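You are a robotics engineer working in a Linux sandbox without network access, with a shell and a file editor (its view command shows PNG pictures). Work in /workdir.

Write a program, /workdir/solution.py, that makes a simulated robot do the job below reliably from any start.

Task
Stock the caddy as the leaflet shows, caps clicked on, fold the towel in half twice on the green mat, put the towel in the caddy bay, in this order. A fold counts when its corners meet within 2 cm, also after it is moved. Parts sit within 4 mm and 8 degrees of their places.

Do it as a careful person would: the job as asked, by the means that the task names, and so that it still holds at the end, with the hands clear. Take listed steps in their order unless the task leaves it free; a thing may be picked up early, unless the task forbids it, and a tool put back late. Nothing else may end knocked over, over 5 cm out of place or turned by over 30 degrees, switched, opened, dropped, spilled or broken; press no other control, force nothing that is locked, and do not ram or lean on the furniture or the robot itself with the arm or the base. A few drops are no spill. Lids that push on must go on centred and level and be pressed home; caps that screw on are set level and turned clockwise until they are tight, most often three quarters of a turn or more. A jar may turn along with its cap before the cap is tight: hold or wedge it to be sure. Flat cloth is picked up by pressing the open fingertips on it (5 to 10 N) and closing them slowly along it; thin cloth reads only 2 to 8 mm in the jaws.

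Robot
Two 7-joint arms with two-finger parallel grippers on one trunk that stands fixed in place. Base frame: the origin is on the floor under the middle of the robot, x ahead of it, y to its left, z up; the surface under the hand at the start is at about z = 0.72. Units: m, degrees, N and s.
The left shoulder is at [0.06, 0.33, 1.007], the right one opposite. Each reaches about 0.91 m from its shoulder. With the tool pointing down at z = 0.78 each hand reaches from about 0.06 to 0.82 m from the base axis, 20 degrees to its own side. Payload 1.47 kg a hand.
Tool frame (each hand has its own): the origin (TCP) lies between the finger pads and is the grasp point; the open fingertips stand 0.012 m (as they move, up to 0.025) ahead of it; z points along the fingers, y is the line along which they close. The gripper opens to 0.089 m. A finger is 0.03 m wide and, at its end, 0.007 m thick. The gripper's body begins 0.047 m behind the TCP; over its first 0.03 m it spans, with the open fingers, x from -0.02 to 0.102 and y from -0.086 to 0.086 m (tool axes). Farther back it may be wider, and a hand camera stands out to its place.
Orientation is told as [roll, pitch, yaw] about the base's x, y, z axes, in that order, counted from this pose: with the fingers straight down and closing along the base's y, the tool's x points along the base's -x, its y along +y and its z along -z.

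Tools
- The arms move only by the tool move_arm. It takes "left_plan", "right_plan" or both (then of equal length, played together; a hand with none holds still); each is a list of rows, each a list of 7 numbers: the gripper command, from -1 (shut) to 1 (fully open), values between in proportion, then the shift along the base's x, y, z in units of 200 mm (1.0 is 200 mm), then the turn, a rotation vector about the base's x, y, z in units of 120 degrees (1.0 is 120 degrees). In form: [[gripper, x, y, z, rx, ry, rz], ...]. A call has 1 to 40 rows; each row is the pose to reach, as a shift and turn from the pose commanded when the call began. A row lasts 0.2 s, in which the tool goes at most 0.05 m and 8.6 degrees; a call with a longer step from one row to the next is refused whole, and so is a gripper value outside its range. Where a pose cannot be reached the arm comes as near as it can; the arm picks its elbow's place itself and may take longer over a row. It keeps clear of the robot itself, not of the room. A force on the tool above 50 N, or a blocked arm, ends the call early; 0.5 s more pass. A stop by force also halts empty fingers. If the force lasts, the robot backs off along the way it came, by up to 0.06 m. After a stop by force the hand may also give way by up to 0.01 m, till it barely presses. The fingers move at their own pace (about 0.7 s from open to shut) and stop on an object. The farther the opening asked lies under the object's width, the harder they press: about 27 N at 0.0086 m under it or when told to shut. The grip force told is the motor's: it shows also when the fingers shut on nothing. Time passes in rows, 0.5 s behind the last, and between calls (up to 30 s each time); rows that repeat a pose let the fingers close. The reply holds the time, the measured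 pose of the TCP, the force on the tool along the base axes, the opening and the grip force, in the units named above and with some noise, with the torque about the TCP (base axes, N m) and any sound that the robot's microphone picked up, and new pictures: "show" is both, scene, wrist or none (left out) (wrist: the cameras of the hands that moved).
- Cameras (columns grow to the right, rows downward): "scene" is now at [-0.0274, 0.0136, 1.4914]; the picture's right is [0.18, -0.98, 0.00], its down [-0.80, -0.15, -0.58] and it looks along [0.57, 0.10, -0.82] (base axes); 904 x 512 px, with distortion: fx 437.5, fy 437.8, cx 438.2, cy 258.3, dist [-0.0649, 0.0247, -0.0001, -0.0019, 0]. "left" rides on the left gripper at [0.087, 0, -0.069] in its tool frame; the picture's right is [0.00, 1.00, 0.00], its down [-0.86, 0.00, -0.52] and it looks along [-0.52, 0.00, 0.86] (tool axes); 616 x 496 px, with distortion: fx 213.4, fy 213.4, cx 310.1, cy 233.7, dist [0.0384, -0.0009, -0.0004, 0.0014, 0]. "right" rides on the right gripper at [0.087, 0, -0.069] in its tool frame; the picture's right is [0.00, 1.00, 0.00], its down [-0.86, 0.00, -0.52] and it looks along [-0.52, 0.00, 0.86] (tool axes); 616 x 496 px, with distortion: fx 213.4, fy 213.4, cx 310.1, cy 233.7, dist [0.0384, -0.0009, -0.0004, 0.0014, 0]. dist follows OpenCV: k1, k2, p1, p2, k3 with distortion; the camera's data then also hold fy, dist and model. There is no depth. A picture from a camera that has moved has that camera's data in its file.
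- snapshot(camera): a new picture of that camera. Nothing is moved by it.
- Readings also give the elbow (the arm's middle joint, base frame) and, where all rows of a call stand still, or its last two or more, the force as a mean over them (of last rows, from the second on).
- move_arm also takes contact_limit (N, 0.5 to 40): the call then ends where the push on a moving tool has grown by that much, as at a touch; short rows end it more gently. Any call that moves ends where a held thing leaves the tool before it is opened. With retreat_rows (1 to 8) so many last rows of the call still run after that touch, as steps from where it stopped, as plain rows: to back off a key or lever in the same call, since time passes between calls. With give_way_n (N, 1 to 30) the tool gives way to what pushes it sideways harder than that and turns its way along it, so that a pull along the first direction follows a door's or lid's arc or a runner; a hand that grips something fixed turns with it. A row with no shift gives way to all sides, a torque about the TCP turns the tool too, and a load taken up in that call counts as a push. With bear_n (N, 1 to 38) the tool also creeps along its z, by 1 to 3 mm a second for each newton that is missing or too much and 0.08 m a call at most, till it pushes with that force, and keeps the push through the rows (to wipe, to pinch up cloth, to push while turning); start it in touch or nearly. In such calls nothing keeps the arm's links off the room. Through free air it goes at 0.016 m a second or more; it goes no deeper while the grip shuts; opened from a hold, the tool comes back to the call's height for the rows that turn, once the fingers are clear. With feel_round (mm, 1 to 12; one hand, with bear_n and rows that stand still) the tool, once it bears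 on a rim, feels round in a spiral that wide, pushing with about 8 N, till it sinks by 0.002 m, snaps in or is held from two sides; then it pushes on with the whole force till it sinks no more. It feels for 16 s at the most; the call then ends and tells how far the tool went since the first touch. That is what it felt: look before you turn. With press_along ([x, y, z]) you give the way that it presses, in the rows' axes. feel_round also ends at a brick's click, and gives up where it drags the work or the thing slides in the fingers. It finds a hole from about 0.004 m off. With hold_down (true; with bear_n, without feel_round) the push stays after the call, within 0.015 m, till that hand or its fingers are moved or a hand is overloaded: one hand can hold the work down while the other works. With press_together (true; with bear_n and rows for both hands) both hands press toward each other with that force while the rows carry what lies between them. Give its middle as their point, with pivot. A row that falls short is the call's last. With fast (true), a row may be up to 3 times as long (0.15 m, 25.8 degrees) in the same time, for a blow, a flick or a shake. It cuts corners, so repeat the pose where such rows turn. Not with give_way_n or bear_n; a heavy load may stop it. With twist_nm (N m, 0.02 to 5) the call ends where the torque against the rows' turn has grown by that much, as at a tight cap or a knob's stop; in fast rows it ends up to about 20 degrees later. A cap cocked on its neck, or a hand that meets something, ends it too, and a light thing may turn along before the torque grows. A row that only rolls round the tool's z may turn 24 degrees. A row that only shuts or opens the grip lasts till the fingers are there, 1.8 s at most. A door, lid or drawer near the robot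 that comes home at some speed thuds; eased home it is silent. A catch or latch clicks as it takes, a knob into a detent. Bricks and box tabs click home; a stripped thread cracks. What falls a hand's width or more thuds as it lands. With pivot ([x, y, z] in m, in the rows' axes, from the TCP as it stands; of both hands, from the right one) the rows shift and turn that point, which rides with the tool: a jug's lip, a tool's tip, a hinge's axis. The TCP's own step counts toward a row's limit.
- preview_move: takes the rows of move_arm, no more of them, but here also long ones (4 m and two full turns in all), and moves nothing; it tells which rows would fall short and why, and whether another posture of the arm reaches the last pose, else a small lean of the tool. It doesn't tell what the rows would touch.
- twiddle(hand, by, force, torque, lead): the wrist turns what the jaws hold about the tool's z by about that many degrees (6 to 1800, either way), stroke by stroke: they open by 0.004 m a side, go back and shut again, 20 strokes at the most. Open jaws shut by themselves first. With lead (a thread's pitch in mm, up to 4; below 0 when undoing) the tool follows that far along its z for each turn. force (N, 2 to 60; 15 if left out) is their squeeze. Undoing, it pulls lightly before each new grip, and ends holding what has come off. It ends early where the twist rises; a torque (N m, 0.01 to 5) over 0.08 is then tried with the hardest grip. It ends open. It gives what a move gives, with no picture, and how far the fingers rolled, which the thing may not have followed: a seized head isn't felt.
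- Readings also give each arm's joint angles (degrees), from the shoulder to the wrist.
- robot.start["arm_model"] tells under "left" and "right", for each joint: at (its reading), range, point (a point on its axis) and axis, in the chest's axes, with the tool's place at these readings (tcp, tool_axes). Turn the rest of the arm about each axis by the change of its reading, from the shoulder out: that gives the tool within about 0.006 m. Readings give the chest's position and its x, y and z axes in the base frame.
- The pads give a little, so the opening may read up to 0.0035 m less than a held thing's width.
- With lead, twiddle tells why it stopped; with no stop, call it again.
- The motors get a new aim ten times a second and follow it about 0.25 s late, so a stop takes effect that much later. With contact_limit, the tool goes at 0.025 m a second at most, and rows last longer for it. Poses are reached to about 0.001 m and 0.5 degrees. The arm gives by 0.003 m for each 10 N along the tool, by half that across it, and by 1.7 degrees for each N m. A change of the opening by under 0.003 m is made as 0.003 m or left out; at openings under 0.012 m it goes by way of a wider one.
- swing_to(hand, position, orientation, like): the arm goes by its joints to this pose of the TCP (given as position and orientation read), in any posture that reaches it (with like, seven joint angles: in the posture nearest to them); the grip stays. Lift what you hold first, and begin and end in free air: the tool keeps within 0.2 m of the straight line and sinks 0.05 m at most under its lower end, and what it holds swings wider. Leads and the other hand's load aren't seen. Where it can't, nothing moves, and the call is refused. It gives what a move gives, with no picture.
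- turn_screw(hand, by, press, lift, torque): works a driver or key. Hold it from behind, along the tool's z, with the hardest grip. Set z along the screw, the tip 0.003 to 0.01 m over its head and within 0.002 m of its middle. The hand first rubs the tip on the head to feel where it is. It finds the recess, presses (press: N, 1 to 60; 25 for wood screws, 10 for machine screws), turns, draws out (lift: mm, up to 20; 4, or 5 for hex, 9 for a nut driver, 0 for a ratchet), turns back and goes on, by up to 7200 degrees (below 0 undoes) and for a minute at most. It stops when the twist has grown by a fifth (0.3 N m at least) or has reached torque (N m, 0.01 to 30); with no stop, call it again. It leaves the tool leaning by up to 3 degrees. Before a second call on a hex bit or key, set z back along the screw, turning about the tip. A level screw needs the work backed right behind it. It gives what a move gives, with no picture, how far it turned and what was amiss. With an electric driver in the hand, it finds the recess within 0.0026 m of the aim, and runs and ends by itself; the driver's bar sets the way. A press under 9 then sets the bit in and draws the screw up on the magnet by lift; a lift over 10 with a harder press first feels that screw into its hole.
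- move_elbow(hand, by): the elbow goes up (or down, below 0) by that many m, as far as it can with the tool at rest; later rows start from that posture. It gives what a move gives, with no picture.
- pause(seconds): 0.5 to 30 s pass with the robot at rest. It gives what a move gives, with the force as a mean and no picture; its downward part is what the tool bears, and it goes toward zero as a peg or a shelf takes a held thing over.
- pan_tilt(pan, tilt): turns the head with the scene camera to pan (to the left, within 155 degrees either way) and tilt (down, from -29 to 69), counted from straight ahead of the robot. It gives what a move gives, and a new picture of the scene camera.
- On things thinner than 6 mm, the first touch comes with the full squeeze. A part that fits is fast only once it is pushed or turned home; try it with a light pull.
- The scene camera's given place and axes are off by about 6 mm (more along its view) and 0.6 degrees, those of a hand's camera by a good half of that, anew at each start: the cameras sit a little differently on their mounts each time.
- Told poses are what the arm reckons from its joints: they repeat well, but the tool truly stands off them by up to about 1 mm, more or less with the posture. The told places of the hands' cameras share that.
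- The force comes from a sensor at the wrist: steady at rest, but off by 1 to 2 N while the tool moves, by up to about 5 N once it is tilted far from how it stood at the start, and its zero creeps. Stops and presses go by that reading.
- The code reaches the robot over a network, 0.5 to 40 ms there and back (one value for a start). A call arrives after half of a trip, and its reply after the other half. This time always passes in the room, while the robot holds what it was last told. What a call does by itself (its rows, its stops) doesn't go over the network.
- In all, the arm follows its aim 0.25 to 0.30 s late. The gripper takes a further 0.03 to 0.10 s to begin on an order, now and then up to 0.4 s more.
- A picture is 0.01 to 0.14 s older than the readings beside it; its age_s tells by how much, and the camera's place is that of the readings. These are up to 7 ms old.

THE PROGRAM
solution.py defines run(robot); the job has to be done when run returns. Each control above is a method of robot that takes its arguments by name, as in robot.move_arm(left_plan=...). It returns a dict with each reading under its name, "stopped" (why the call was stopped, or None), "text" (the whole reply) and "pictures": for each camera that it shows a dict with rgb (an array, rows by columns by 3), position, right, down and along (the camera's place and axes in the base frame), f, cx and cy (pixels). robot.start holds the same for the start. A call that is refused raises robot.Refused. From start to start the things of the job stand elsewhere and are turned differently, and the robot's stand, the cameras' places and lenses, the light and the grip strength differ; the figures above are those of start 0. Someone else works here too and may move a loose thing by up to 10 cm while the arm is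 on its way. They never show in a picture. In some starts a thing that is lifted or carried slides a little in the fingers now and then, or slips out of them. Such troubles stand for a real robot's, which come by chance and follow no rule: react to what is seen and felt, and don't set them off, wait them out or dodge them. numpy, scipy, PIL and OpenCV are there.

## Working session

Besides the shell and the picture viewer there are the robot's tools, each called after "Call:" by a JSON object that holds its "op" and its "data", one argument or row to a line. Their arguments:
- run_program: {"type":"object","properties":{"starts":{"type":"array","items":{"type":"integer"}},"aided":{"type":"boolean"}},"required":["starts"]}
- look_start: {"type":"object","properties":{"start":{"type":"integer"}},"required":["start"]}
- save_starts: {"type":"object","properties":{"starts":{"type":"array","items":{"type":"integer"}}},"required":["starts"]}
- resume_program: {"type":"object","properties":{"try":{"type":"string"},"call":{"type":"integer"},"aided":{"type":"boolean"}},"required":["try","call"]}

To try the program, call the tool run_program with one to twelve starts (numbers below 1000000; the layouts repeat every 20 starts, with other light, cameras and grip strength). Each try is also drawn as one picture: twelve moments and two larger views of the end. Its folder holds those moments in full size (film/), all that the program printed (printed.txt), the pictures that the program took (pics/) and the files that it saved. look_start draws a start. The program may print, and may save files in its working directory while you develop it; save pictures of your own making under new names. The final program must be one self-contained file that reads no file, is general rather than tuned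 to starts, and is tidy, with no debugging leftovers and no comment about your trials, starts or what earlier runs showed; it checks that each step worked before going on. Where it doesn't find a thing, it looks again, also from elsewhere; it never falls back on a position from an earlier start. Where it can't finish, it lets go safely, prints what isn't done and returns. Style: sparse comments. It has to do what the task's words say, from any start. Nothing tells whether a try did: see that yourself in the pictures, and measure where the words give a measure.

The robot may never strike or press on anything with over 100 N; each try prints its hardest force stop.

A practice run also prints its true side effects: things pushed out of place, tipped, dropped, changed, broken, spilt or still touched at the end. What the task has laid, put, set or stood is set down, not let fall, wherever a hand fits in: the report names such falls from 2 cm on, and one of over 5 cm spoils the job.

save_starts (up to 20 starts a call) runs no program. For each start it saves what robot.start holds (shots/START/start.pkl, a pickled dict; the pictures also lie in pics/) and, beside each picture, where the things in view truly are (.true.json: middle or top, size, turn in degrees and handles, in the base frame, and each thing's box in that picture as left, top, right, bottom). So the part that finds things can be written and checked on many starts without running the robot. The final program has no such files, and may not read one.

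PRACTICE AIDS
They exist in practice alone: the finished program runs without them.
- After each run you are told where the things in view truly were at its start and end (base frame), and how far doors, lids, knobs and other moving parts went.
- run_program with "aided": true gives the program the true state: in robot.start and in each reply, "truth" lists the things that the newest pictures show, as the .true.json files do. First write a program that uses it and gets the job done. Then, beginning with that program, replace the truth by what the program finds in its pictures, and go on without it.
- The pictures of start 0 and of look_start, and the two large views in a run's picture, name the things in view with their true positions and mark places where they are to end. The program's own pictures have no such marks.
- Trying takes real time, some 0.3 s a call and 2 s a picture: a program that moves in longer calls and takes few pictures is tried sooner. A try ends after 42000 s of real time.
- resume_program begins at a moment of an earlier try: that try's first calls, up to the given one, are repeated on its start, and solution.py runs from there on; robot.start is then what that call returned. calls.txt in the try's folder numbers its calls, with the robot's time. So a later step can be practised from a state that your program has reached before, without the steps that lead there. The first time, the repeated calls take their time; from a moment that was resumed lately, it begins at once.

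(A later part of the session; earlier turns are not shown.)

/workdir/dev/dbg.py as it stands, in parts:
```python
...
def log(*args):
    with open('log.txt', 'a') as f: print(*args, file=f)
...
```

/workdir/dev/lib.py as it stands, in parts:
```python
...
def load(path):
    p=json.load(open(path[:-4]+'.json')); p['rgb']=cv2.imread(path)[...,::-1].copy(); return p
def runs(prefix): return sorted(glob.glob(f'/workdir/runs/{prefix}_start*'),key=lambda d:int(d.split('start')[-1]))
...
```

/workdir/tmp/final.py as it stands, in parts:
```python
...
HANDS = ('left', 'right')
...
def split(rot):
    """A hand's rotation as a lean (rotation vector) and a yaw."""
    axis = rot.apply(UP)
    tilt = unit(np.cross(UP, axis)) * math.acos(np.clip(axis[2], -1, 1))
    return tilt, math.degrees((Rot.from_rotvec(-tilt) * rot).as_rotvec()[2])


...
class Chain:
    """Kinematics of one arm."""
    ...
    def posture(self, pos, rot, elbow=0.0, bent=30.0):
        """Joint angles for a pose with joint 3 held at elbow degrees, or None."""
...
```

```bash
cd /workdir; grep -n "swing failed" -r dev/*.py | head; grep -h "swing failed" runs/05[0-5]_*/log.txt | cut -c1-200 | sort | uniq -c; cat > dev/t70.py <<'E'
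exec(open('/workdir/dev/lib.py').read())
st=pickle.load(open(glob.glob('/workdir/shots/*/start.pkl')[0],'rb'))
ch={h:Chain(st['arm_model'][h],np.array(st['chest position'])) for h in HANDS}
for h,p,o in (('right',[0.491,0.182,1.003],[0,25,-162]),('right',[0.669,0.152,1.002],[-28,5,138]),('left',[.3,.55,1.055],[0,0,180])):
    r=Rot.from_euler('xyz',o,degrees=True)
    print([None if j is None else j.round() for j in (ch[h].posture(np.array(p),r,e) for e in (0,-20,20))])
E
python3 dev/t70.py; sed -n 70,84p runs/055_start370/calls.txt; cat dev/dbg.py
```

```text
dev/dbg.py:50:    if not ok: log('   !! swing failed', hand, np.round(pos, 3), rot.as_euler('xyz', degrees=True).round())
      3    !! swing failed left [0.3   0.55  1.055] [  0.   0. 180.]
      2    !! swing failed right [ 0.3   -0.55   1.055] [  0.   0. 180.]
      1    !! swing failed right [0.491 0.182 1.003] [   0.   25. -162.]
      1    !! swing failed right [0.669 0.152 1.002] [-28.   5. 138.]
[array([ 54.,  23.,   0.,  88., -19.,  50.,  46.]), array([ 70.,  25., -20.,  88.,  -8.,  48.,  39.]), array([ 38.,  25.,  20.,  87., -29.,  52.,  51.])]
[array([38., 44.,  0., 58.,  0., 49., 79.]), array([ 49.,  46., -20.,  58.,  18.,  50.,  71.]), array([ 27.,  45.,  20.,  58., -18.,  50.,  87.])]
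[array([-43., -30.,   0., 130.,   0.,  80., -43.]), array([-16., -32., -20., 130., -11.,  81., -31.]), array([-69., -32.,  20., 130.,  11.,  81., -54.])]
70 114.1 s move_arm
71 119.8 s move_arm
72 125.4 s move_arm
73 125.4 s snapshot
74 128.1 s move_arm
75 130.4 s move_arm
76 132.0 s move_arm
77 133.2 s move_arm
78 134.5 s move_arm
79 137.0 s pause
80 138.8 s move_arm
81 141.5 s swing_to
82 141.6 s snapshot
83 144.0 s swing_to
84 146.4 s move_arm

# ---- dev only
import pickle, time
def note(a, h, tag=''):
    r = a.reply
    keep = [l[:170] for l in r['text'].split('\n') if not l.startswith(('left_', 'right_', 'chest', 'head', 'time', 'left joints', 'right joints', 'stopped in row'))]
    log(tag, "t", r['time_s'], f"{r[h + '_position']} {r[h + '_orientation']} F{r[h + '_force']} o{r[h + '_opening']} g{r[h + '_grip_force']} q{[round(v) for v in r[h + '_joint angles']]}", 'STOP' if r['stopped'] else '', keep or '')
def truth(r):
    return {t['name']: t for t in r.get('truth', [])}
def tw(r):
    t = truth(r).get('towel')
    if t:
        c = np.array(t['own_corners'])
        log("   towel", t['own_corners'], 'open', t['lies_open'], 'top', t['top_z'], 'sides', np.round(np.linalg.norm(c - np.roll(c, 1, 0), axis=1), 3))
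        return c
def brief(a, h, tag):
    r = a.reply
    log(f"{tag} {h[0]} t{r['time_s']} z{r[h+'_position'][2]} F{r[h+'_force']} o{r[h+'_opening']} g{r[h+'_grip_force']}", [l[:110] for l in r['text'].split('\n') if not l.startswith(('left_', 'right_', 'chest', 'head', 'time', 'left joints', 'right joints', 'stops so'))] or '')
def park(a, h):
    a.swing(h, np.array([0.3, a.chain[h].side * 0.55, 1.05]), attitude(180))
def corners(a, cam='scene'):
    return tw(a.robot.snapshot(camera=cam))
MODEL = {'left': {'at': [31.41, -6.32, -2.9, 120.87, -0.37, 65.41, -151.31], 'range': [[-175.0, 175.0], [-116.0, 118.0], [-175.0, 175.0], [-3.0, 181.0], [-175.0, 175.0], [-95.0, 178.0], [-175.0, 175.0]], 'point': [[0.06, 0.33, 0.0], [0.06, 0.33, 0.0], [0.0325, 0.3468, 0.2912], [0.0783, 0.3219, 0.297], [0.3801, 0.1574, 0.2251], [0.3801, 0.1574, 0.2251], [0.4469, 0.1209, 0.1281]], 'axis': [[0.0, 0.0, -1.0], [0.5212, 0.8534, 0.0], [0.0939, -0.0573, -0.9939], [0.4777, 0.8785, -0.0056], [-0.7979, 0.4365, 0.4157], [0.48, 0.8773, 0.0002], [-0.0005, 0.0, 1.0]], 'slides': [False, False, False, False, False, False, False], 'tcp': [0.4469, 0.1209, -0.0217], 'tool_axes': [[-1.0, 0.0, -0.0005], [0.0, 1.0, 0.0], [0.0005, 0.0, -1.0]]}, 'right': {'at': [80.16, -31.32, -48.12, 124.14, -23.24, 78.9, -138.75], 'range': [[-175.0, 175.0], [-116.0, 118.0], [-175.0, 175.0], [-3.0, 181.0], [-175.0, 175.0], [-95.0, 178.0], [-175.0, 175.0]], 'point': [[0.06, -0.33, 0.0], [0.06, -0.33, 0.0], [0.034, -0.4801, 0.2503], [0.0776, -0.4573, 0.2685], [0.3607, -0.2496, 0.2726], [0.3607, -0.2496, 0.2726], [0.4179, -0.1995, 0.1756]], 'axis': [[0.0, 0.0, 1.0], [-0.9853, 0.171, 0.0], [-0.0889, -0.5122, 0.8543], [-0.5489, 0.7408, 0.3871], [0.7378, 0.6471, -0.1922], [-0.6594, 0.7518, -0.0002], [0.0003, 0.0, -1.0]], 'slides':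 [False, False, False, False, False, False, False], 'tcp': [0.4179, -0.1995, 0.0258], 'tool_axes': [[-1.0, -0.0001, -0.0003], [-0.0001, 1.0, 0.0], [0.0003, 0.0, -1.0]]}}
LOG = []
def log(*args):
    with open('log.txt', 'a') as f: print(*args, file=f)
def resumed(robot):
    robot.start.setdefault('arm_model', MODEL)
    a = Arms(robot)
    for h in HANDS:
        a.gap[h] = 0 if a.opening(h) < 0.012 else a.opening(h)
    return a
def hands_resumed(a):
    H = Hands(a)
    for h in HANDS:
        r = a.aim[h][1]; nose = wrap(split(r)[1] + 180)
        f = lambda v: (r.inv() * lean(v[2], v[0] + 90) * attitude(v[0] + 180, v[1])).as_rotvec()
        H.bearing[h] = tuple(optimize.least_squares(f, [nose, 0, 0]).x.round(1))
    return H

_play = Arms.play
def _logged(self, ways, **options):
    ok = _play(self, ways, **options)
    if not ok and 'as much as was asked' not in self.reply['text'] or 'thud' in self.reply['text']: log('   !!', self.reply['time_s'], [l[:200] for l in self.reply['text'].split('\n') if not l.startswith(('left_', 'right_', 'chest', 'head', 'time', 'left joints', 'right joints', 'stops so'))], [[round(v) for v in self.reply[h + '_joint angles']] for h in ways])
    return ok
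Arms.play = _logged
_swing = Arms.swing
def _swung(self, hand, pos, rot):
    ok = _swing(self, hand, pos, rot)
    if not ok: log('   !! swing failed', hand, np.round(pos, 3), rot.as_euler('xyz', degrees=True).round())
    return ok
Arms.swing = _swung

NAMES={'air duster can':'can','wipes pot':'pot','blue spray bottle':'blue bottle','green spray bottle':'green bottle','swab tube':'swab tube','keyboard brush':'brush','label remover bottle':'remover','blue spray cap':'blue cap','green spray cap':'green cap','red spray cap':'red cap','teal pot lid':'lid'}
TRUE = {}
SHOTS = []
def _look(self, camera):
    r = dict(self.robot.snapshot(camera=camera), time_s=self.reply.get('time_s', 0))
    for n, t in truth(r).items():
        n = NAMES.get(n, n); old = TRUE.get(n)
        if old and 'centre' in t and n != 'towel' and np.linalg.norm(np.subtract(t['centre'], old['centre'])) > 0.004 and n != TRUE.get('held'):
            log('  ## MOVED', n, old['centre'], '->', t['centre'], 'tilt', t.get('tilt'), 'yaw', old['yaw'], t['yaw'], 'between', old['t'], r['time_s'])
        TRUE[n] = dict(t, t=r['time_s'])
    TRUE['now'] = r['time_s']
    p = r['pictures'][camera]
    SHOTS.append(dict(camera=camera, t=r['time_s'], fix=self.fix[camera].copy(), truth=truth(r), gap=self.opening(camera) if camera in HANDS else None,
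                      pose={h: (self.pose(h)[0], self.pose(h)[1].as_matrix()) for h in HANDS}))
    pickle.dump(SHOTS, open('shots.pkl', 'wb'))
    return View(p, self.fix[camera], self.opening(camera) if camera in HANDS else None)
Arms.look = _look
def off(body):
    t = TRUE.get(body.name)
    if not t: return 'no truth'
    e = (body.point(body.shape.height / 2) - t['centre']) * 1000
    return f"[{e[0]:.1f} {e[1]:.1f} {e[2]:.1f} tilt {t['tilt']}{'' if t['t'] == TRUE['now'] else ' OLD'}]"

_pick = Stocker.pick
def _picked(self, body, *args):
    TRUE['held'] = None
    _pick(self, body, *args)
    TRUE['held'] = body.name
Stocker.pick = _picked

def spread_of(a, tag, cam='scene'):
    t = truth(a.robot.snapshot(camera=cam)).get('towel')
    if not t: return log(tag, 'no towel')
    c = np.array(t['own_corners']); d = c[:, None] - c[None]
    log(tag, 'mean', c.mean(0).round(3), 'rel', ((c - c.mean(0)) * 1000).round().astype(int).tolist(), 'max xy %.0f 3d %.0f' % (1000 * np.linalg.norm(d[..., :2], axis=2).max(), 1000 * np.linalg.norm(d, axis=2).max()), 'open', t['lies_open'], 'top', t['top_z'], 'o', a.opening('left'), a.opening('right'))
    return c
def start2(robot):
    a = resumed(robot); T = Towel(a); H = T.hands = hands_resumed(a)
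    T.mat = Mat(0.5603, 0.2494, 0, 0.46, 0.40)
    a.fix.update(scene=np.array([0.0047, -0.0034, 0.0051, -0.0057, -0.0015, -0.0062]), left=np.array([0.0003, -0.0017, -0.0097, -0.0023, 0.006, 0.0031]), right=np.array([-0.0016, -0.0012, 0.0016, 0.0023, -0.0071, 0.0023]))
    return a, T, H

def own():
    t = TRUE.get('towel')
    return np.array(t['own_corners']) if t else None
def nearest(p):
    c = own()
    if c is None: return ''
    d = np.linalg.norm(c[:, :2] - p, axis=1); return f'true corner {d.argmin()} at {1000 * d.min():.0f} z {c[d.argmin(), 2]}'
def folded(folds):
    c = own()
    if c is None: return
    d = 1000 * np.linalg.norm(c[:, None] - c[None], axis=2)
    log('   true', c.round(3).tolist(), 'open', TRUE['towel']['lies_open'], 'top', TRUE['towel']['top_z'], 'DIST', np.sort(d[np.triu_indices(4, 1)]).round().astype(int).tolist())
def stocked(caddy):
    s = Stocker.__new__(Stocker); s.caddy, s.bodies = caddy, {}
    for n in ORDER: s.bodies[n] = s.seat(n)
    return list(s.bodies.values())
```

```bash
cd /workdir; cat > dev/t71.py <<'E'
exec(open('/workdir/dev/lib.py').read())
for r in sys.argv[1:]:
  for d in runs(r):
    L=open(d+'/log.txt').read().split('\n')
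    for i,l in enumerate(L):
        if l.startswith('STEP') and 'strip' in l and not any('STEP' in m and 'strip' in m for m in L[max(0,i-12):i]):
            q=[m for m in L[:i] if 'quad' in m][-1]
            ev=[]
            for m in L[i+1:]:
                if m.startswith('STEP'): break
                if 'EVEN' in m: ev.append(m.split('true')[1].replace(', ',','))
            fr=[m for m in L[i:] if 'M free' in m]
            sp=[m for m in L[:i] if 'span' in m][-1]
            print(r,d[-3:],q.split('sides')[1].replace('0.','.')[:75],sp.split()[1],len(ev),ev[0].split('z')[0] if ev else '',ev[-1].split('z')[0] if ev else '', fr[0].split('max')[1][:3] if fr else '')
E
python3 dev/t71.py 050 051 052 053 054 055 | cut -c1-170
```

```text
053 320  [.357 .292 .345 .28 ] skew .006 gaps [.014 .022 .007 .001] filled .992 0.257 3  [[1,6],[1,2]]   [[3,-1],[4,-7]]  
053 321  [.34  .279 .35  .295] skew .009 gaps [.005 .003 .007 .007] filled 1.000 0.247 3  [[30,-17],[-5,-17]]   [[3,-1],[1,-4]]  
053 322  [.355 .272 .322 .294] skew .033 gaps [.009 .009 .009 .009] filled .991 0.251 3  [[32,-13],[-15,-19]]   [[8,3],[4,-9]]  
053 322  [.335 .277 .346 .29 ] skew .026 gaps [.027 .005 .009 .007] filled .978 0.242 2  [[-4,27],[37,9]]   [[2,12],[9,-13]]  
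053 325  [.354 .282 .332 .294] skew .036 gaps [.007 .012 .016 .01 ] filled .984 0.251 3  [[31,-19],[-3,-23]]   [[1,2],[4,-4]]  
053 326  [.342 .272 .319 .289] skew .001 gaps [.006 .01  .003 .005] filled .994 0.252 2  [[-14,9],[20,15]]   [[-1,-3],[3,-4]]  
053 326  [.305 .165 .294 .177] skew .020 gaps [.011 .009 .003 .012] filled 1.009 0.252 5  [[-15,15],[3,-3]]   [[-10,6],[-1,-11]]  
053 326  [.287 .169 .298 .173] skew .003 gaps [.014 .006 .005 .009] filled 1.014 0.252 0   
053 327  [.339 .277 .341 .298] skew .000 gaps [.006 .013 .011 .006] filled .990 0.251 4  [[-5,3],[-11,1]]   [[2,-2],[2,-3]]  
053 329  [.37  .27  .307 .289] skew .035 gaps [.017 .021 .005 .011] filled .987 0.247 2  [[-3,-4],[-2,-9]]   [[3,-1],[6,-7]]  
053 330  [.349 .291 .344 .291] skew .025 gaps [.004 .007 .009 .009] filled .998 0.253 2  [[27,-17],[-4,-14]]   [[4,-5],[0,-1]]  
053 334  [.36  .278 .345 .295] skew .022 gaps [.005 .014 .004 .007] filled .991 0.254 3  [[30,-20],[-2,-18]]   [[1,3],[3,-5]]  
053 337  [.344 .293 .349 .292] skew .005 gaps [.014 .008 .008 .002] filled .989 0.251 2  [[6,-5],[-2,-6]]   [[3,-5],[3,-4]]  
054 340  [.323 .281 .314 .296] skew .011 gaps [.011 .005 .018 .004] filled 1.004 0.248 5  [[-36,20],[20,33]]   [[-3,16],[13,33]]   11
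054 342  [.329 .281 .351 .293] skew .002 gaps [.005 .002 .012 .008] filled 1.008 0.248 2  [[-1,3],[-2,-3]]   [[5,3],[3,-4]]   16
054 343  [.335 .283 .351 .296] skew .003 gaps [.007 .    .008 .005] filled 1.005 0.25 3  [[33,-10],[-2,-15]]   [[5,4],[5,2]]   31
054 345  [.34  .285 .349 .288] skew .011 gaps [.004 .011 .009 .006] filled .987 0.254 2  [[-2,2],[-21,4]]   [[3,4],[3,7]]   65
054 350  [.34  .28  .339 .293] skew .006 gaps [.006 .011 .006 .008] filled .996 0.255 2  [[34,-18],[-8,-26]]   [[6,-4],[-2,-1]]   20
054 351  [.345 .277 .342 .287] skew .008 gaps [.008 .006 .01  .016] filled .983 0.252 3  [[-4,4],[-10,-2]]   [[0,5],[-1,-1]]   13
054 354  [.338 .27  .345 .299] skew .005 gaps [.003 .008 .011 .009] filled .992 0.25 2  [[17,-11],[-6,4]]   [[8,-7],[0,7]]   32
054 355  [.32  .277 .352 .289] skew .015 gaps [.007 .002 .012 .008] filled .997 0.247 2  [[-11,-17],[-3,-10]]   [[-6,-15],[3,-2]]   73
054 358  [.352 .262 .315 .279] skew .046 gaps [.009 .009 .006 .007] filled .988 0.253 5  [[-23,-3],[-3,2]]   [[-8,-4],[5,0]]  
055 360  [.344 .287 .341 .29 ] skew .012 gaps [.005 .001 .004 .009] filled 1.001 0.251 4  [[-1,-8],[-23,-21]]   [[1,12],[3,3]]   17
055 362  [.35  .278 .331 .292] skew .027 gaps [.007 .006 .009 .008] filled .997 0.252 2  [[30,-17],[-9,-23]]   [[7,-1],[-2,-8]]   16
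055 364  [.359 .288 .321 .282] skew .006 gaps [.025 .021 .005 .001] filled .984 0.246 5  [[-29,-4],[-1,-3]]   [[-24,-5],[7,-11]]   35
055 365  [.334 .277 .35  .295] skew .004 gaps [.003 .01  .011 .017] filled .980 0.251 2  [[3,11],[-5,7]]   [[2,10],[0,8]]   15
055 370  [.35  .287 .339 .293] skew .007 gaps [.014 .016 .002 .007] filled 1.000 0.258 2  [[31,-19],[2,-17]]   [[5,-1],[5,4]]   8 
055 371  [.361 .287 .308 .291] skew .050 gaps [.006 .014 .008 .017] filled .994 0.25 5  [[-7,10],[-8,-1]]   [[3,3],[8,0]]   16
055 375  [.339 .273 .301 .293] skew .053 gaps [.016 .014 .009 .002] filled .977 0.225 4  [[-76,-28],[-47,-23]]   [[-39,-9],[-15,-3]]  
055 377  [.361 .278 .317 .294] skew .044 gaps [.007 .024 .006 .009] filled .983 0.256 2  [[-1,4],[3,3]]   [[-7,9],[3,8]]   14
055 378  [.345 .275 .352 .288] skew .022 gaps [.005 .004 .005 .008] filled 1.008 0.252 2  [[20,-13],[-16,-13]]   [[5,-2],[-10,-1]]   14
```

```bash
cd /workdir; cat src/70_stock.py; cat src/90_run.py
```

```text
# ---------------------------------------------------------------- stocking the caddy

ORDER = ('pot', 'can', 'lid', 'red cap', 'green bottle', 'blue bottle', 'green cap', 'blue cap', 'remover', 'brush', 'swab tube')
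# Each cap with the part that it goes on, and the height of its rim on that part when home.
CAPS = {'lid': ('pot', 0.0705), 'red cap': ('can', 0.14), 'green cap': ('green bottle', 0.0825), 'blue cap': ('blue bottle', 0.0825)}
PICK_PLAY, PLACE_PLAY, CLEAR, SQUEEZE = 0.005, 0.003, 0.014, 0.009
HAND = 'right'


class Stocker:
    def __init__(self, arms, hands):
        self.arms, self.hands, self.chain = arms, hands, arms.chain[HAND]
        self.caddy, self.bodies, self.placed, self.snaps = None, {}, set(), 0
        self.blocked, self.misfits, self.doubted = set(), [], {}

    def others(self, name):
        return [body for other, body in self.bodies.items() if other != name]

    def look(self, camera=HAND):
        return paint(self.arms.look(camera), level_grid(self.caddy.xy - [0.05, 0], (0.25, 0.22), 0.005, TABLE))

    def within_reach(self, pos, rot):
        joints = self.chain.posture(pos, rot)
        return joints is not None and abs(joints[6]) < 150 and joints[3] < 163

    def go(self, way):
        return self.arms.play({HAND: way + way[-1:]})

    def rise(self, z):
        pos, rot = self.arms.aim[HAND]
        return self.arms.line(HAND, *self.hands.eased(HAND, at(pos, max(z, pos[2])), rot))

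    def visit(self, xy, z, nose):
        way = self.rise(z)
        self.go(way + self.arms.line(HAND, *self.hands.pose(HAND, at(xy, z), nose, 0), FULL, start=way[-1]))
        return self.look()

    def spots(self, centre, half, cell=0.005):
        spots = level_grid(centre, half, cell, 0).reshape(-1, 3)[:, :2]
        spots = spots[spots[:, 0] < self.caddy.xy[0] + 0.2]
        return lifted(spots, self.caddy.ground(spots))

    def survey(self):
        """Find the caddy, and learn from its holes how the hand's camera is mounted."""
        arms = self.arms
        for _ in range(3):
            self.hands.park(HAND)
            self.caddy, match = spot_caddy(arms.look('scene'), (0.65, -0.15), (0.3, 0.45), range(0, 360, 4))
            plate = self.caddy.world(PLATE)
            if match < 0.6 or not self.hands.enter(HAND, at(plate - [0.1, 0], 0.98), -90):
                arms.robot.pan_tilt(pan=heading(plate), tilt=55)
                continue
            views = [self.visit(plate + shift, z, nose) for shift, z, nose in (
                ((-0.03, 0), 0.91, -90), ((-0.03, 0), 0.84, -90), ((-0.07, 0), 0.91, -45), ((-0.07, 0.0), 0.91, 20),
                ((-0.03, 0), 0.91, 90), ((-0.03, -0.02), 0.84, 90), ((-0.03, 0), 0.91, 90))]
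            caddy, match = spot_caddy(views[0], plate, 0.04, self.caddy.yaw + np.arange(-4, 5))
            caddy, fix, share = fit_caddy(views, caddy, list(HOLES), True)
            log('caddy', caddy.xy.round(4), round(caddy.yaw, 2), match, share, fix.round(4).tolist(), arms.reply['time_s'])
            if share > 0.25:
                self.caddy, arms.fix[HAND] = caddy, fix
                return
        raise Failed('the caddy was not found')

    def follow_caddy(self):
        """Look at the empty holes again, in case the caddy has shifted with all that stands in it."""
        plate, old = self.caddy.world(PLATE), self.caddy
        views = [self.visit(plate - [0.05, 0], 0.95, nose) for nose in (-90, 0, 90)]
        empty = [name for name in HOLES if name not in self.placed]
        caddy, _, share = fit_caddy(views, old, empty) if empty else (old, None, 0)
        log('caddy again', (1000 * (caddy.world(PLATE) - plate)).round(1), round(caddy.yaw - old.yaw, 2), share)
        if share > 0.2 and np.linalg.norm(caddy.world(PLATE) - plate) > 0.0015:
            self.caddy = caddy
            for name in self.placed:
                self.bodies[name] = Body(name, at(caddy.world(old.local(self.bodies[name].foot[:2])), self.bodies[name].foot[2]))

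    def find_parts(self):
        """Find all that is still to be placed, standing in front of the caddy or fallen anywhere."""
        centre = self.caddy.xy
        views = [self.visit(centre + shift, 0.93, nose) for shift, nose in (
            ((-0.22, -0.17), 45), ((-0.27, -0.02), 0), ((-0.22, 0.13), -45))]
        before, self.bodies = self.bodies, {name: self.bodies[name] for name in self.placed}
        spots, doubtful = self.spots(centre - [0.15, 0], (0.3, 0.35)), []
        for name in SHAPES:
            if name not in self.placed:
                body, fit = find_part(views, name, spots[spots[:, 2] == TABLE], self.others(name))
                if fit < 1:
                    other, better = self.best_pose(views, name, spots)
                    if fit < 0.7 or better > fit + 0.15 * (np.linalg.norm(other.middle - body.middle) > 0.05):
                        body, fit = other, better
                    log(' found', name, body and off(body), body and body.axis.round(1), round(fit, 2))
                if fit > 0.7:
                    self.bodies[name] = body = body.like(before.get(name, body))
                    doubtful += [body] if fit < 0.85 or not body.upright else []
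        for body in doubtful:
            if not self.inspect(body):
                del self.bodies[body.name]

    def best_pose(self, views, name, spots):
        holes = [at(self.caddy.hole(hole), CADDY_FLOOR) for hole in HOLES if HOLES[hole][2] > SHAPES[name].radius]
        body, fit = max(find_part(views, name, np.vstack([spots, *holes]), self.others(name)),
                        find_part(views, name, spots, self.others(name), lying=True), key=lambda found: found[1])
        if body and abs(body.axis[2]) < 0.15:
            axis, middle = unit(at(body.axis, 0)), at(body.middle, self.caddy.ground(body.middle[:2]) + body.shape.radius)
            if abs(middle[2] - body.middle[2]) < 0.005:
                body = Body(name, middle - axis * body.shape.height / 2, axis)
        return body, fit

    def search(self, name):
        """Look all over the table for a part, from the head and from the hand, and then closely at the likeliest places."""
        centre = self.caddy.xy
        spots = self.spots(centre + [-0.12, 0.15], (0.32, 0.55), 0.007)
        views = [self.visit(centre + shift, 0.98, nose) for shift, nose in (((-0.08, -0.1), 0), ((-0.2, 0.2), 0))]
        self.hands.park(HAND)
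        guesses = [self.best_pose([view], name, spots) for view in (*views, self.look('scene'))]
        self.hands.enter(HAND, at(centre - [0.2, 0], 1.0), 0)
        for guess, fit in sorted(guesses, key=lambda found: -found[1]):
            log(' guess', name, guess and off(guess), round(fit, 2))
            if fit > 0.45 and self.inspect(guess):
                return
        raise Failed(f'the {name} was not found')

    def inspect(self, guess):
        """Look at a part from two sides; True if it is there."""
        name, xy = guess.name, guess.middle[:2]
        outward = heading(xy - self.chain.shoulder[:2])
        views = [self.visit(xy - 0.03 * toward(outward), 0.93, outward + turn) for turn in (-80, 0, 80)]
        body, fit = self.best_pose(views, name, self.spots(xy, 0.06, 0.004))
        log(' inspected', name, body and off(body), body and body.axis.round(2), round(fit, 2))
        there = fit > (0.8 if body and body.middle[1] > self.caddy.xy[1] + 0.21 else 0.68)
        if there:
            self.bodies[name] = body.like(guess)
        return there

    def seat(self, name):
        if name in CAPS:
            return Body(name, self.bodies[CAPS[name][0]].point(CAPS[name][1]))
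        return Body(name, at(self.caddy.hole(name), CADDY_FLOOR))

    def clear_of_all(self, pose):
        return min((apart(pose, other) for other in self.others(pose.name)), default=1)

    def stopovers(self, body):
        """Poses on a part's way to standing upright, on the most open spots in front of the caddy or in its bay."""
        name, shape = body.name, body.shape
        areas = [self.spots(self.caddy.xy + [-0.225, y], 0.025, 0.025) for y in (-0.14, -0.02, 0.1, 0.22)]
        standing = [max((Body(name, spot) for spot in area), key=self.clear_of_all) for area in areas]
        standing = sorted([*standing, Body(name, at(self.caddy.world(BAY), CADDY_FLOOR))], key=self.clear_of_all, reverse=True)
        standing = [pose for pose in standing if self.clear_of_all(pose) > 0.015]
        yield from standing
        for angle, stand in itertools.product((180, -135, 135, -90, 90, 0), standing):
            axis = at(toward(angle), 0)
            pose = Body(name, stand.foot - axis * shape.height / 2 + shape.radius * UP, axis)
            if self.clear_of_all(pose) > 0.015 and self.plan(body, pose) and self.plan(pose, stand):
                yield pose
        if body.axis[2] < -0.9:
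            yield from (Body(name, stand.point(shape.height), -UP) for stand in standing)

    def route(self, name):
        """The next move on a part's way to its seat, as (part, goal, plan) or None; it may be to clear a neighbour away."""
        body = self.bodies[name]
        near = [other for other in self.others(name) if other.name not in self.placed and apart(body, other) < 0.05]
        moves = itertools.chain([(body, self.seat(name))] * body.upright,
                                ((part, goal) for part in [body, *near] for goal in self.stopovers(part)))
        for part, goal in moves:
            plan = np.linalg.norm(goal.foot - part.foot) + np.linalg.norm(goal.axis - part.axis) > 0.02 and self.plan(part, goal)
            if plan:
                return part, goal, plan
        return None

    def ceiling(self, name, start, end):
        """The height at which the hand clears what stands about its way."""
        run = end[:2] - start[:2]
        tops = [CADDY_TOP + 0.02]
        for body in self.others(name):
            share = np.clip((body.middle[:2] - start[:2]) @ run / max(run @ run, 1e-9), 0, 1)
            if np.linalg.norm(start[:2] + share * run - body.middle[:2]) < 0.14:
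                tops.append(body.top)
        return max(tops) + 0.02

    def skyline(self, name, xy):
        """The height of the highest thing at or close to each of some places."""
        heights = np.where((np.abs(self.caddy.local(xy)) < CADDY_HALF + CLEAR).all(-1), CADDY_TOP, TABLE)
        for body in self.others(name):
            heights = np.maximum(heights, body.top * (body_distance(lifted(xy, body.middle[2]), body) < CLEAR))
        return heights

    def carry_way(self, grip, start, end):
        """Rows that take a held part from one pose of the hand to another, no higher than it has to go."""
        line = self.arms.line
        way = [(*start, grip.width - SQUEEZE)]
        across = way + line(HAND, *end, step=0.02, start=way[0])
        own = np.vstack([*hand_points(grip.width), grip.points()])
        points = np.array([at(pos, 0) + own @ tool_axes(rot).T for pos, rot, _ in across])
        needs = ndimage.maximum_filter1d((self.skyline(grip.name, points[..., :2]) + CLEAR - points[..., 2]).max(1), 3)
        needs[[0, -1]] = np.maximum(needs[[0, -1]], [start[0][2], end[0][2]])
        heights = np.minimum(np.maximum.accumulate(needs), np.maximum.accumulate(needs[::-1])[::-1])
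        for (pos, rot, _), z in zip(across, heights):
            way += line(HAND, at(pos, z), rot, step=0.03, start=way[-1])
        return way[1:] + line(HAND, *end, step=0.03, start=way[-1])

    def plan(self, body, goal):
        """The grip and the two spins that leave the hand most room at a part and at its goal, or None."""
        name, others = body.name, self.others(body.name)
        if body.upright and goal.upright:
            kinds = [(pitch, 0.012) for pitch in (0, 15, 30, 45, 55, -15, -30)]
        else:
            kinds = [(pitch, depth) for pitch in (45, 58, -30, -38, 90, 70, -70, -90, -125, -135, 145)
                     for depth in (0.01, 0.003, -0.003) if depth > 0 or abs(toward(pitch)[0]) > 0.5]
        spins, lasts, options = spins_on(body), spins_on(goal), []
        for pitch, depth in kinds:
            for rank, low in enumerate(GRIPS[name]):
                grip = Grip(name, pitch, low, depth)
                pick, place = (np.minimum(grip.rooms(pose, play, others, self.caddy), 0.011)
                               for pose, play in ((body, PICK_PLAY), (goal, PLACE_PLAY)))
                merit = (np.minimum.outer(pick, place) + 0.2 * np.add.outer(pick, place) - 5e-5 * abs(pitch) + 0.3 * depth
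                         - 0.0015 * rank - 8e-6 * (np.abs(np.subtract.outer(spins, lasts)) + np.abs(lasts + 170)))
                options += [(merit[i, j], grip, spins[i], lasts[j]) for i in np.flatnonzero(pick > 0.002)
                            for j in np.flatnonzero(place > 0.002) if (name, spins[i] % 180 // 30) not in self.blocked]
        feasible = functools.cache(lambda grip, pose, spin: all(self.within_reach(*grip.pose(pose, spin, rise)) for rise in (0, 0.07)))
        ranked = (option[1:] for option in sorted(options, key=lambda option: -option[0]))
        ranked = (option for option in ranked if feasible(option[0], goal, option[2]) and feasible(option[0], body, option[1]))
        for grip, spin, last in itertools.islice(ranked, 150):
            if all(self.within_reach(*row[:2]) for row in self.carry_way(grip, grip.pose(body, spin), grip.pose(goal, last))[::2]):
                return grip, spin, last
        return None

    def reach_for(self, pos, rot, gap):
        """Bring the empty hand over everything to a pose."""
        arms = self.arms
        high = self.ceiling(None, arms.aim[HAND][0], pos) + 0.03
        way = self.rise(high)
        if np.abs(np.array(arms.reply[HAND + '_joint angles'])[[0, 2]]).max() > 100:
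            self.go(way + arms.line(HAND, *self.hands.pose(HAND, at(self.caddy.xy - [0.16, 0], 1.0), 0, 0), start=way[-1]))
            self.hands.enter(HAND, at(self.caddy.xy - [0.18, 0], 1.0), 0)
            way = arms.line(HAND)
        way += arms.line(HAND, *self.hands.eased(HAND, at(pos, max(high, pos[2])), rot), gap, start=way[-1])
        self.go(way + arms.line(HAND, pos, rot, start=way[-1]))
        if np.linalg.norm(arms.pose(HAND)[0] - pos) > 0.004:
            raise Missed('the hand did not get there')

    def confirm(self, body, reach):
        """The part as the hand's camera sees it now, within reach of where it was."""
        view, others = self.look(), self.others(body.name)
        if not body.upright:
            seen, quality = edge_fit([view], body, others, level_grid((0, 0), reach / 2, 0.0005, 0).reshape(-1, 3))
        else:
            seen, quality = settle([view], body, others, reach)
        like = likeness([view], seen, others)[0]
        log('  seen', off(seen), round(quality, 2), round(like, 2), self.arms.reply['time_s'])
        found_again = np.linalg.norm(self.doubted.get(body.name, 0) - body.foot) < 0.005
        if not found_again and (quality < 0.22 or like < 0.2 and body.upright):
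            self.doubted[body.name] = body.foot
            raise Missed(f'the {body.name} is not where it was')
        return seen if quality >= 0.22 else body

    def pick(self, body, grip, spin):
        arms = self.arms
        pos, rot = grip.pose(body, spin)
        rise = body.top + 0.045 - pos[2]
        self.reach_for(pos + rise * UP, rot, grip.width + 2 * PICK_PLAY)
        for reach in (0.01, 0.005, 0.005):
            last, body = body, self.confirm(body, reach)
            if reach < 0.01 and np.linalg.norm(body.foot - last.foot) < 0.002:
                break
            arms.move(HAND, *grip.pose(body, spin, rise))
        self.bodies[body.name] = body
        pos, rot = grip.pose(body, spin)
        if not arms.move(HAND, pos, rot, step=0.02, contact_limit=3) and arms.pose(HAND)[0][2] > pos[2] + 0.003:
            self.misfits.append((body.name, spin % 180 // 30))
            self.blocked = {fit for fit in self.misfits[-4:] if self.misfits.count(fit) > 1}
            raise Missed(f'the fingers touched something on the way to the {body.name}')
        arms.move(HAND, gap=grip.width - SQUEEZE)
        if abs(arms.opening(HAND) - grip.width) > 0.005:
            arms.move(HAND, gap=grip.width + 2 * PICK_PLAY)
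            raise Missed(f'the fingers did not get the {body.name}')

    def carry(self, grip, goal, spin, rise):
        arms = self.arms
        arrived = self.go(self.carry_way(grip, arms.aim[HAND], grip.pose(goal, spin, rise)))
        if arms.opening(HAND) < grip.width - 0.005:
            raise Missed(f'the {grip.name} slipped out')
        return arrived

    def lower(self, grip, goal, spin, limit):
        """Lower a held part until it rests; returns how far over its goal it stopped."""
        self.arms.move(HAND, *grip.pose(goal, spin, -0.008), step=0.004, contact_limit=limit)
        return self.shortfall(grip, goal)

    def shortfall(self, grip, goal):
        if self.arms.opening(HAND) < grip.width - 0.005:
            raise Missed(f'the {grip.name} slipped out')
        log('   foot over goal', (1000 * (grip.body(*self.arms.pose(HAND)).foot - goal.foot)).round(1))
        return grip.body(*self.arms.pose(HAND)).foot[2] - goal.foot[2]

    def let_go(self, grip, goal):
        arms = self.arms
        self.bodies[goal.name] = goal
        arms.move(HAND, gap=grip.width + 2 * PLACE_PLAY)
        self.go(arms.line(HAND, at(arms.aim[HAND][0], goal.top + 0.045), step=0.02))

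    def set_down(self, grip, goal, spin):
        self.carry(grip, goal, spin, 0.02)
        self.lower(grip, goal, spin, 4)
        self.let_go(grip, goal)

    def push(self, limit):
        """Push straight down, harder and harder, until something snaps or the force reaches the limit."""
        arms = self.arms
        start, snaps = arms.pose(HAND)[0], arms.snaps
        for _ in range(18):
            pos, force = arms.pose(HAND)[0], arms.force(HAND)[2]
            if arms.snaps > snaps or force > limit - 1 or start[2] - pos[2] > 0.02:
                break
            if not arms.move(HAND, arms.aim[HAND][0] + at(start - pos, -np.clip(0.0005 * (limit - force), 0.001, 0.005)), count=2):
                break
        log('    pushed', (1000 * (arms.pose(HAND)[0] - start)).round(1), arms.force(HAND), arms.snaps - snaps)

    def touch(self, point, yaws, bodies):
        """Set the shut fingertips on a point from above, in one of the given yaws; returns the pose."""
        points, now = np.vstack(hand_points(0)), split(self.arms.aim[HAND][1])[1]
        rots = [(attitude(yaw, pitch), pitch) for pitch in (0, 10, 20, 30, 45) for yaw in sorted(yaws, key=lambda yaw: abs(wrap(yaw - now)))]
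        poses = [(point - tool_axes(rot) @ [-0.015 * (pitch > 0), 0, finger_reach(0)], rot) for rot, pitch in rots]
        for least, (pos, rot) in itertools.product((0.01, 0.001), poses):
            if (room_for(pos + points @ tool_axes(rot).T, bodies, self.caddy) > least
                    and all(self.within_reach(pos + rise * UP, rot) for rise in (-0.03, 0.02))):
                self.reach_for(pos + 0.015 * UP, rot, 0)
                self.arms.move(HAND, pos - 0.01 * UP, step=0.004, contact_limit=3)
                return pos
        raise Failed('there is no room for the fingers')

    def press(self, cap):
        pos = self.touch(cap.point(cap.shape.height), SPINS, [body for body in self.others(cap.name) if body.name != CAPS[cap.name][0]])
        self.push(47)
        self.arms.move(HAND, pos + 0.02 * UP, step=0.02)

    def roll_clear(self, body):
        """Roll a lying part a little toward its more open side."""
        if abs(body.axis[2]) > 0.5:
            raise Failed(f'there is no room to take the {body.name}')
        others, side = self.others(body.name), unit(np.cross(body.axis, UP))
        way = max(side, -side, key=lambda way: room_for(body.middle + 0.035 * way[None], others, self.caddy))
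        pos = self.touch(at(body.middle + 0.004 * way, body.middle[2] + body.shape.radius), [heading(way), heading(-way)], others)
        self.go(self.arms.line(HAND, self.arms.aim[HAND][0] + 0.02 * way, step=0.004))
        self.arms.move(HAND, pos + 0.02 * (way + UP), step=0.01)

    def insert(self, grip, seat, spin):
        """Put a held part into its hole or a held cap on its part; False if it is still in the hand."""
        arms, name = self.arms, seat.name
        self.carry(grip, seat, spin, (self.bodies[CAPS[name][0]].top if name in CAPS else CADDY_TOP) - seat.foot[2] + 0.012)
        play = 0.009 if name in CAPS else 0.018
        if self.lower(grip, seat, spin, 8) > play and name in self.misfits:
            arms.play({HAND: [(*arms.aim[HAND], arms.gap[HAND])] * 3}, bear_n=10, feel_round=4, press_along=[0, 0, -1])
            brief(arms, HAND, '   felt')
        if self.shortfall(grip, seat) > play:
            return False
        self.let_go(grip, seat)
        return True

    def advance(self, name):
        """Take a part to its seat, or to a pose from which that will be possible; True once it is seated."""
        move = self.route(name)
        if not move:
            log('ROLL', name)
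            self.roll_clear(self.bodies[name])
            return self.review(self.bodies[name])
        body, goal, (grip, spin, last) = move
        log('plan', body.name, 'pitch', round(grip.pitch), 'foot', grip.foot.round(3), spin, last, goal.foot.round(3), goal.axis.round(1))
        self.pick(body, grip, spin)
        if not np.allclose(goal.foot, self.seat(name).foot):
            self.set_down(grip, goal, last)
            return self.review(goal)
        self.snaps = self.arms.snaps
        if not self.insert(grip, goal, last):
            self.set_down(grip, self.bodies[name], spin)
            self.misfits.append(name)
            if name in CAPS and self.misfits.count(name) % 2 == 0:
                self.bodies[name] = self.bodies[name].upended()
            raise Missed(f'the {name} did not go in')
        return True

    def review(self, body):
        if not self.inspect(body):
            raise Missed(f'the {body.name} did not stay where it was put')
        return False

    def click_on(self, name):
        for _ in range(4):
            try:
                if self.arms.snaps == self.snaps:
                    self.press(self.bodies[name])
            except Missed as reason:
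                print(f'Trying again: {reason}.')
        if self.arms.snaps == self.snaps:
            raise Failed(f'the {name} did not click on')

    def place(self, name):
        for _ in range(16):
            try:
                if name not in self.bodies:
                    self.search(name)
                if self.advance(name):
                    self.placed.add(name)
                    return self.click_on(name) if name in CAPS else None
            except Missed as reason:
                print(f'Looking again: {reason}.')
                log('MISSED', reason)
                self.go(self.rise(0.96))
                if name in self.misfits:
                    self.follow_caddy()
                self.find_parts()
        raise Failed(f'the {name} could not be put in its place')

    def missing(self):
        """The parts that are not seen in their seats."""
        plate = self.caddy.world(PLATE)
        views = [self.visit(plate - [0.03, 0], 0.96, nose) for nose in (-90, 0, 90)]
        likes = {name: max(likeness([view], self.bodies[name], self.others(name))[0] for view in views) for name in ORDER}
        log('SEATS', {name: round(float(like), 2) for name, like in likes.items()})
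        # The pot is all but hidden under its lid, and the brush shows little more than its bristles.
        return [name for name in ORDER if name != 'pot' and likes[name] < (0.1 if name == 'brush' else 0.3)]

    def stock(self):
        self.survey()
        for _ in range(3):
            self.find_parts()
            for name in ORDER:
                if name not in self.placed:
                    self.place(name)
            missing = self.missing()
            if not missing:
                return
            self.placed -= set(missing)
        raise Failed(f'the {missing[0]} did not stay in its place')


def stand_back(arms, hands):
    """Open the right hand and take it out of the way."""
    arms.move(HAND, at(arms.aim[HAND][0], max(1.0, arms.aim[HAND][0][2])), gap=FULL)
    hands.park(HAND)


def run(robot):
    arms = Arms(robot)
    hands = Hands(arms)
    hands.park('left')
    stocker, undone = Stocker(arms, hands), []
    try:
        stocker.stock()
    except (Failed, robot.Refused) as reason:
        undone.append(f'the caddy is not fully stocked ({reason})')
    stand_back(arms, hands)
    if undone:
        undone.append('the towel is neither folded nor in the bay')
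    else:
        towel = Towel(arms, hands, stocker.caddy, list(stocker.bodies.values()))
        try:
            towel.stow()
            undone += towel.doubts
        except Failed as reason:
            undone.append(str(reason))
    print('Not done: ' + '; '.join(undone) + '.' if undone else 'Done.')
```

```bash
cd /workdir; cut -c1-190 runs/053_start323/log.txt | awk '/STOCKED/{exit} {print}' | head -120 | tail -75; head -8 runs/053_start323/printed.txt
```

```text
    pushed [ 0.8 -0.2 -1.8] [-4.3 -0.8 24.4] 1
plan blue cap pitch -15 foot [0.007 0.    0.041] -165 -165 [ 0.637 -0.265  0.808] [0. 0. 1.]
  ## MOVED green cap [0.455, -0.341, 0.733] -> [0.634, -0.334, 0.821] tilt 0 yaw 17.0 30.0 between 179.8 203.9
  seen [0.5 -0.2 0.5 tilt 0] 0.62 0.83 203.9
  seen [0.5 -0.2 0.5 tilt 0] 0.61 0.82 204.8
   foot over goal [0.7 0.3 0.8]
   foot over goal [0.7 0.3 0.8]
    pushed [ 0.9 -0.1 -1.6] [-4.8 -0.5 26.2] 1
plan remover pitch 0 foot [0.    0.    0.062] -165 -165 [ 0.562 -0.341  0.725] [0. 0. 1.]
  ## MOVED blue cap [0.333, -0.241, 0.733] -> [0.637, -0.264, 0.821] tilt 0 yaw 173.0 174.0 between 204.8 230.4
  seen [0.3 -0.6 0.5 tilt 0] 0.59 0.73 230.4
  seen [0.1 -0.6 0.5 tilt 0] 0.59 0.73 231.3
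   foot over goal [ 0.3 -0.7 -0.1]
   foot over goal [ 0.3 -0.7 -0.1]
plan brush pitch 0 foot [0.    0.    0.083] -120 -120 [ 0.564 -0.295  0.725] [0. 0. 1.]
  ## MOVED remover [0.465, -0.101, 0.757] -> [0.562, -0.34, 0.762] tilt 0 yaw 14.0 14.0 between 231.3 248.6
  seen [-1.1 -1.0 0.0 tilt 0] 0.53 0.7 248.6
  seen [-0.9 -1.0 0.0 tilt 0] 0.51 0.67 249.5
   foot over goal [-0.2  0.2 -0.7]
   foot over goal [-0.2  0.2 -0.7]
plan swab tube pitch 0 foot [0.    0.    0.067] -240 -240 [ 0.567 -0.249  0.725] [0. 0. 1.]
  ## MOVED brush [0.395, -0.354, 0.76] -> [0.564, -0.294, 0.765] tilt 0 yaw -154.0 -154.0 between 249.5 267.1
  seen [-0.5 0.4 0.0 tilt 0] 0.46 0.7 267.1
  seen [-0.5 0.2 0.0 tilt 0] 0.47 0.69 268.0
   !! 275.9 ['heard: thud', 'stopped in row 15 (right hand): the held thing left the tool; the commanded pose is now the measured one'] [[1, 15, 10, 121, -4, 45, 73]]
MISSED the swab tube slipped out
 found swab tube [-1.5 1.8 0.3 tilt 90] [-0.6  0.8  0. ] 1.31
 inspected swab tube [-1.6 2.3 0.3 tilt 90] [-0.56  0.83  0.  ] 1.26
plan swab tube pitch 58 foot [-0.048  0.     0.052] -55.67505753832398 -135 [0.391 0.049 0.722] [0. 0. 1.]
  seen [-2.1 2.3 0.3 tilt 90] 0.49 0.42 298.9
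  seen [-2.1 2.3 0.3 tilt 90] 0.49 0.43 299.8
   foot over goal [0.3 0.4 3.2]
 inspected swab tube [0.9 -5.6 0.0 tilt 9] [0. 0. 1.] 1.14
plan swab tube pitch 0 foot [0.    0.    0.067] -240 -240 [ 0.567 -0.249  0.725] [0. 0. 1.]
  seen [1.5 -6.0 0.0 tilt 9] 0.49 0.71 332.3
  seen [1.5 -6.0 0.0 tilt 9] 0.5 0.71 333.1
   foot over goal [ 0.3 -1.  30.1]
   foot over goal [ 0.3 -1.  30.1]
   foot over goal [0.1 0.1 0.1]
MISSED the swab tube did not go in
caddy again [-0.2 -0.3] 0.02 0.6296296296296297
 found swab tube [1.7 -3.8 1.0 tilt 7] [0. 0. 1.] 1.33
plan swab tube pitch 0 foot [0.    0.    0.067] -240 -240 [ 0.567 -0.249  0.725] [0. 0. 1.]
  seen [0.7 -4.2 1.0 tilt 7] 0.51 0.72 374.9
  seen [0.7 -4.2 1.0 tilt 7] 0.51 0.73 375.8
   foot over goal [-0.4 -0.3 30.3]
   !! 402.6 ['the right tool went since the first touch: [-0.0013, 0.0046, -0.0302]', 'stopped in row 3 (right hand): it sank and bears again, or is held from two sides; the commanded pose i
   felt r t402.6 z0.7925 F[0.4, -0.2, 0.9] o0.0275 g27.0 ['the right tool went since the first touch: [-0.0013, 0.0046, -0.0302]', 'stopped in row 3 (right hand): it sank and bears again, or
   foot over goal [0.8 0.8 0.3]
  ## MOVED cleaning caddy [0.641, -0.196, 0.738] -> [0.639, -0.189, 0.738] tilt 0 yaw -93.0 -95.0 between 375.8 407.3
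  ## MOVED can [0.71, -0.268, 0.805] -> [0.707, -0.263, 0.805] tilt 0 yaw 73.0 72.0 between 375.8 407.3
  ## MOVED pot [0.704, -0.339, 0.766] -> [0.699, -0.334, 0.766] tilt 0 yaw 19.0 18.0 between 375.8 407.3
  ## MOVED blue bottle [0.637, -0.264, 0.777] -> [0.634, -0.257, 0.777] tilt 0 yaw -33.0 -35.0 between 375.8 407.3
  ## MOVED green bottle [0.634, -0.334, 0.777] -> [0.629, -0.327, 0.777] tilt 0 yaw 11.0 10.0 between 375.8 407.3
  ## MOVED brush [0.564, -0.294, 0.765] -> [0.56, -0.286, 0.765] tilt 0 yaw -154.0 -156.0 between 375.8 407.3
  ## MOVED remover [0.562, -0.34, 0.762] -> [0.557, -0.332, 0.762] tilt 0 yaw 14.0 13.0 between 375.8 407.3
  ## MOVED blue cap [0.637, -0.264, 0.821] -> [0.634, -0.257, 0.821] tilt 0 yaw 174.0 172.0 between 375.8 407.3
  ## MOVED green cap [0.634, -0.334, 0.821] -> [0.629, -0.327, 0.821] tilt 0 yaw 30.0 28.0 between 375.8 407.3
  ## MOVED red cap [0.71, -0.268, 0.878] -> [0.707, -0.263, 0.878] tilt 0 yaw -56.0 -57.0 between 375.8 407.3
  ## MOVED lid [0.704, -0.339, 0.804] -> [0.699, -0.334, 0.804] tilt 0 yaw 153.0 152.0 between 375.8 407.3
SEATS {'pot': 0.12, 'can': 0.69, 'lid': 0.59, 'red cap': 0.61, 'green bottle': 0.78, 'blue bottle': 0.61, 'green cap': 0.44, 'blue cap': 0.53, 'remover': 0.28, 'brush': 0.24, 'swab tube': 0.
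 found remover [-4.3 -0.2 31.5 tilt 0] [0. 0. 1.] 1.12
plan remover pitch 15 foot [-0.014  0.     0.064] -105 -120 [ 0.562 -0.341  0.725] [0. 0. 1.]
  seen [2.3 6.4 31.5 tilt 0] 0.43 0.59 427.0
  seen [3.1 8.2 31.5 tilt 0] 0.41 0.59 427.9
MISSED the fingers did not get the remover
 found remover [-4.1 0.2 31.5 tilt 0] [0. 0. 1.] 1.13
plan remover pitch 15 foot [-0.014  0.     0.064] -105 -120 [ 0.562 -0.341  0.725] [0. 0. 1.]
  seen [2.3 7.0 31.5 tilt 0] 0.43 0.59 446.7
  seen [3.3 8.6 31.5 tilt 0] 0.41 0.59 447.6
MISSED the fingers did not get the remover
 found remover [-4.3 0.2 31.5 tilt 0] [0. 0. 1.] 1.13
plan remover pitch 15 foot [-0.014  0.     0.064] -105 -120 [ 0.562 -0.341  0.725] [0. 0. 1.]
  seen [2.3 6.2 31.5 tilt 0] 0.43 0.59 466.4
  seen [3.5 8.0 31.5 tilt 0] 0.41 0.59 467.3
Looking again: the swab tube slipped out.
Looking again: the swab tube did not go in.
Looking again: the fingers did not get the remover.
Looking again: the fingers did not get the remover.
Looking again: the fingers did not get the remover.
Looking again: the fingers did not get the remover.
Looking again: the fingers did not get the remover.
Looking again: the fingers did not get the remover.
```

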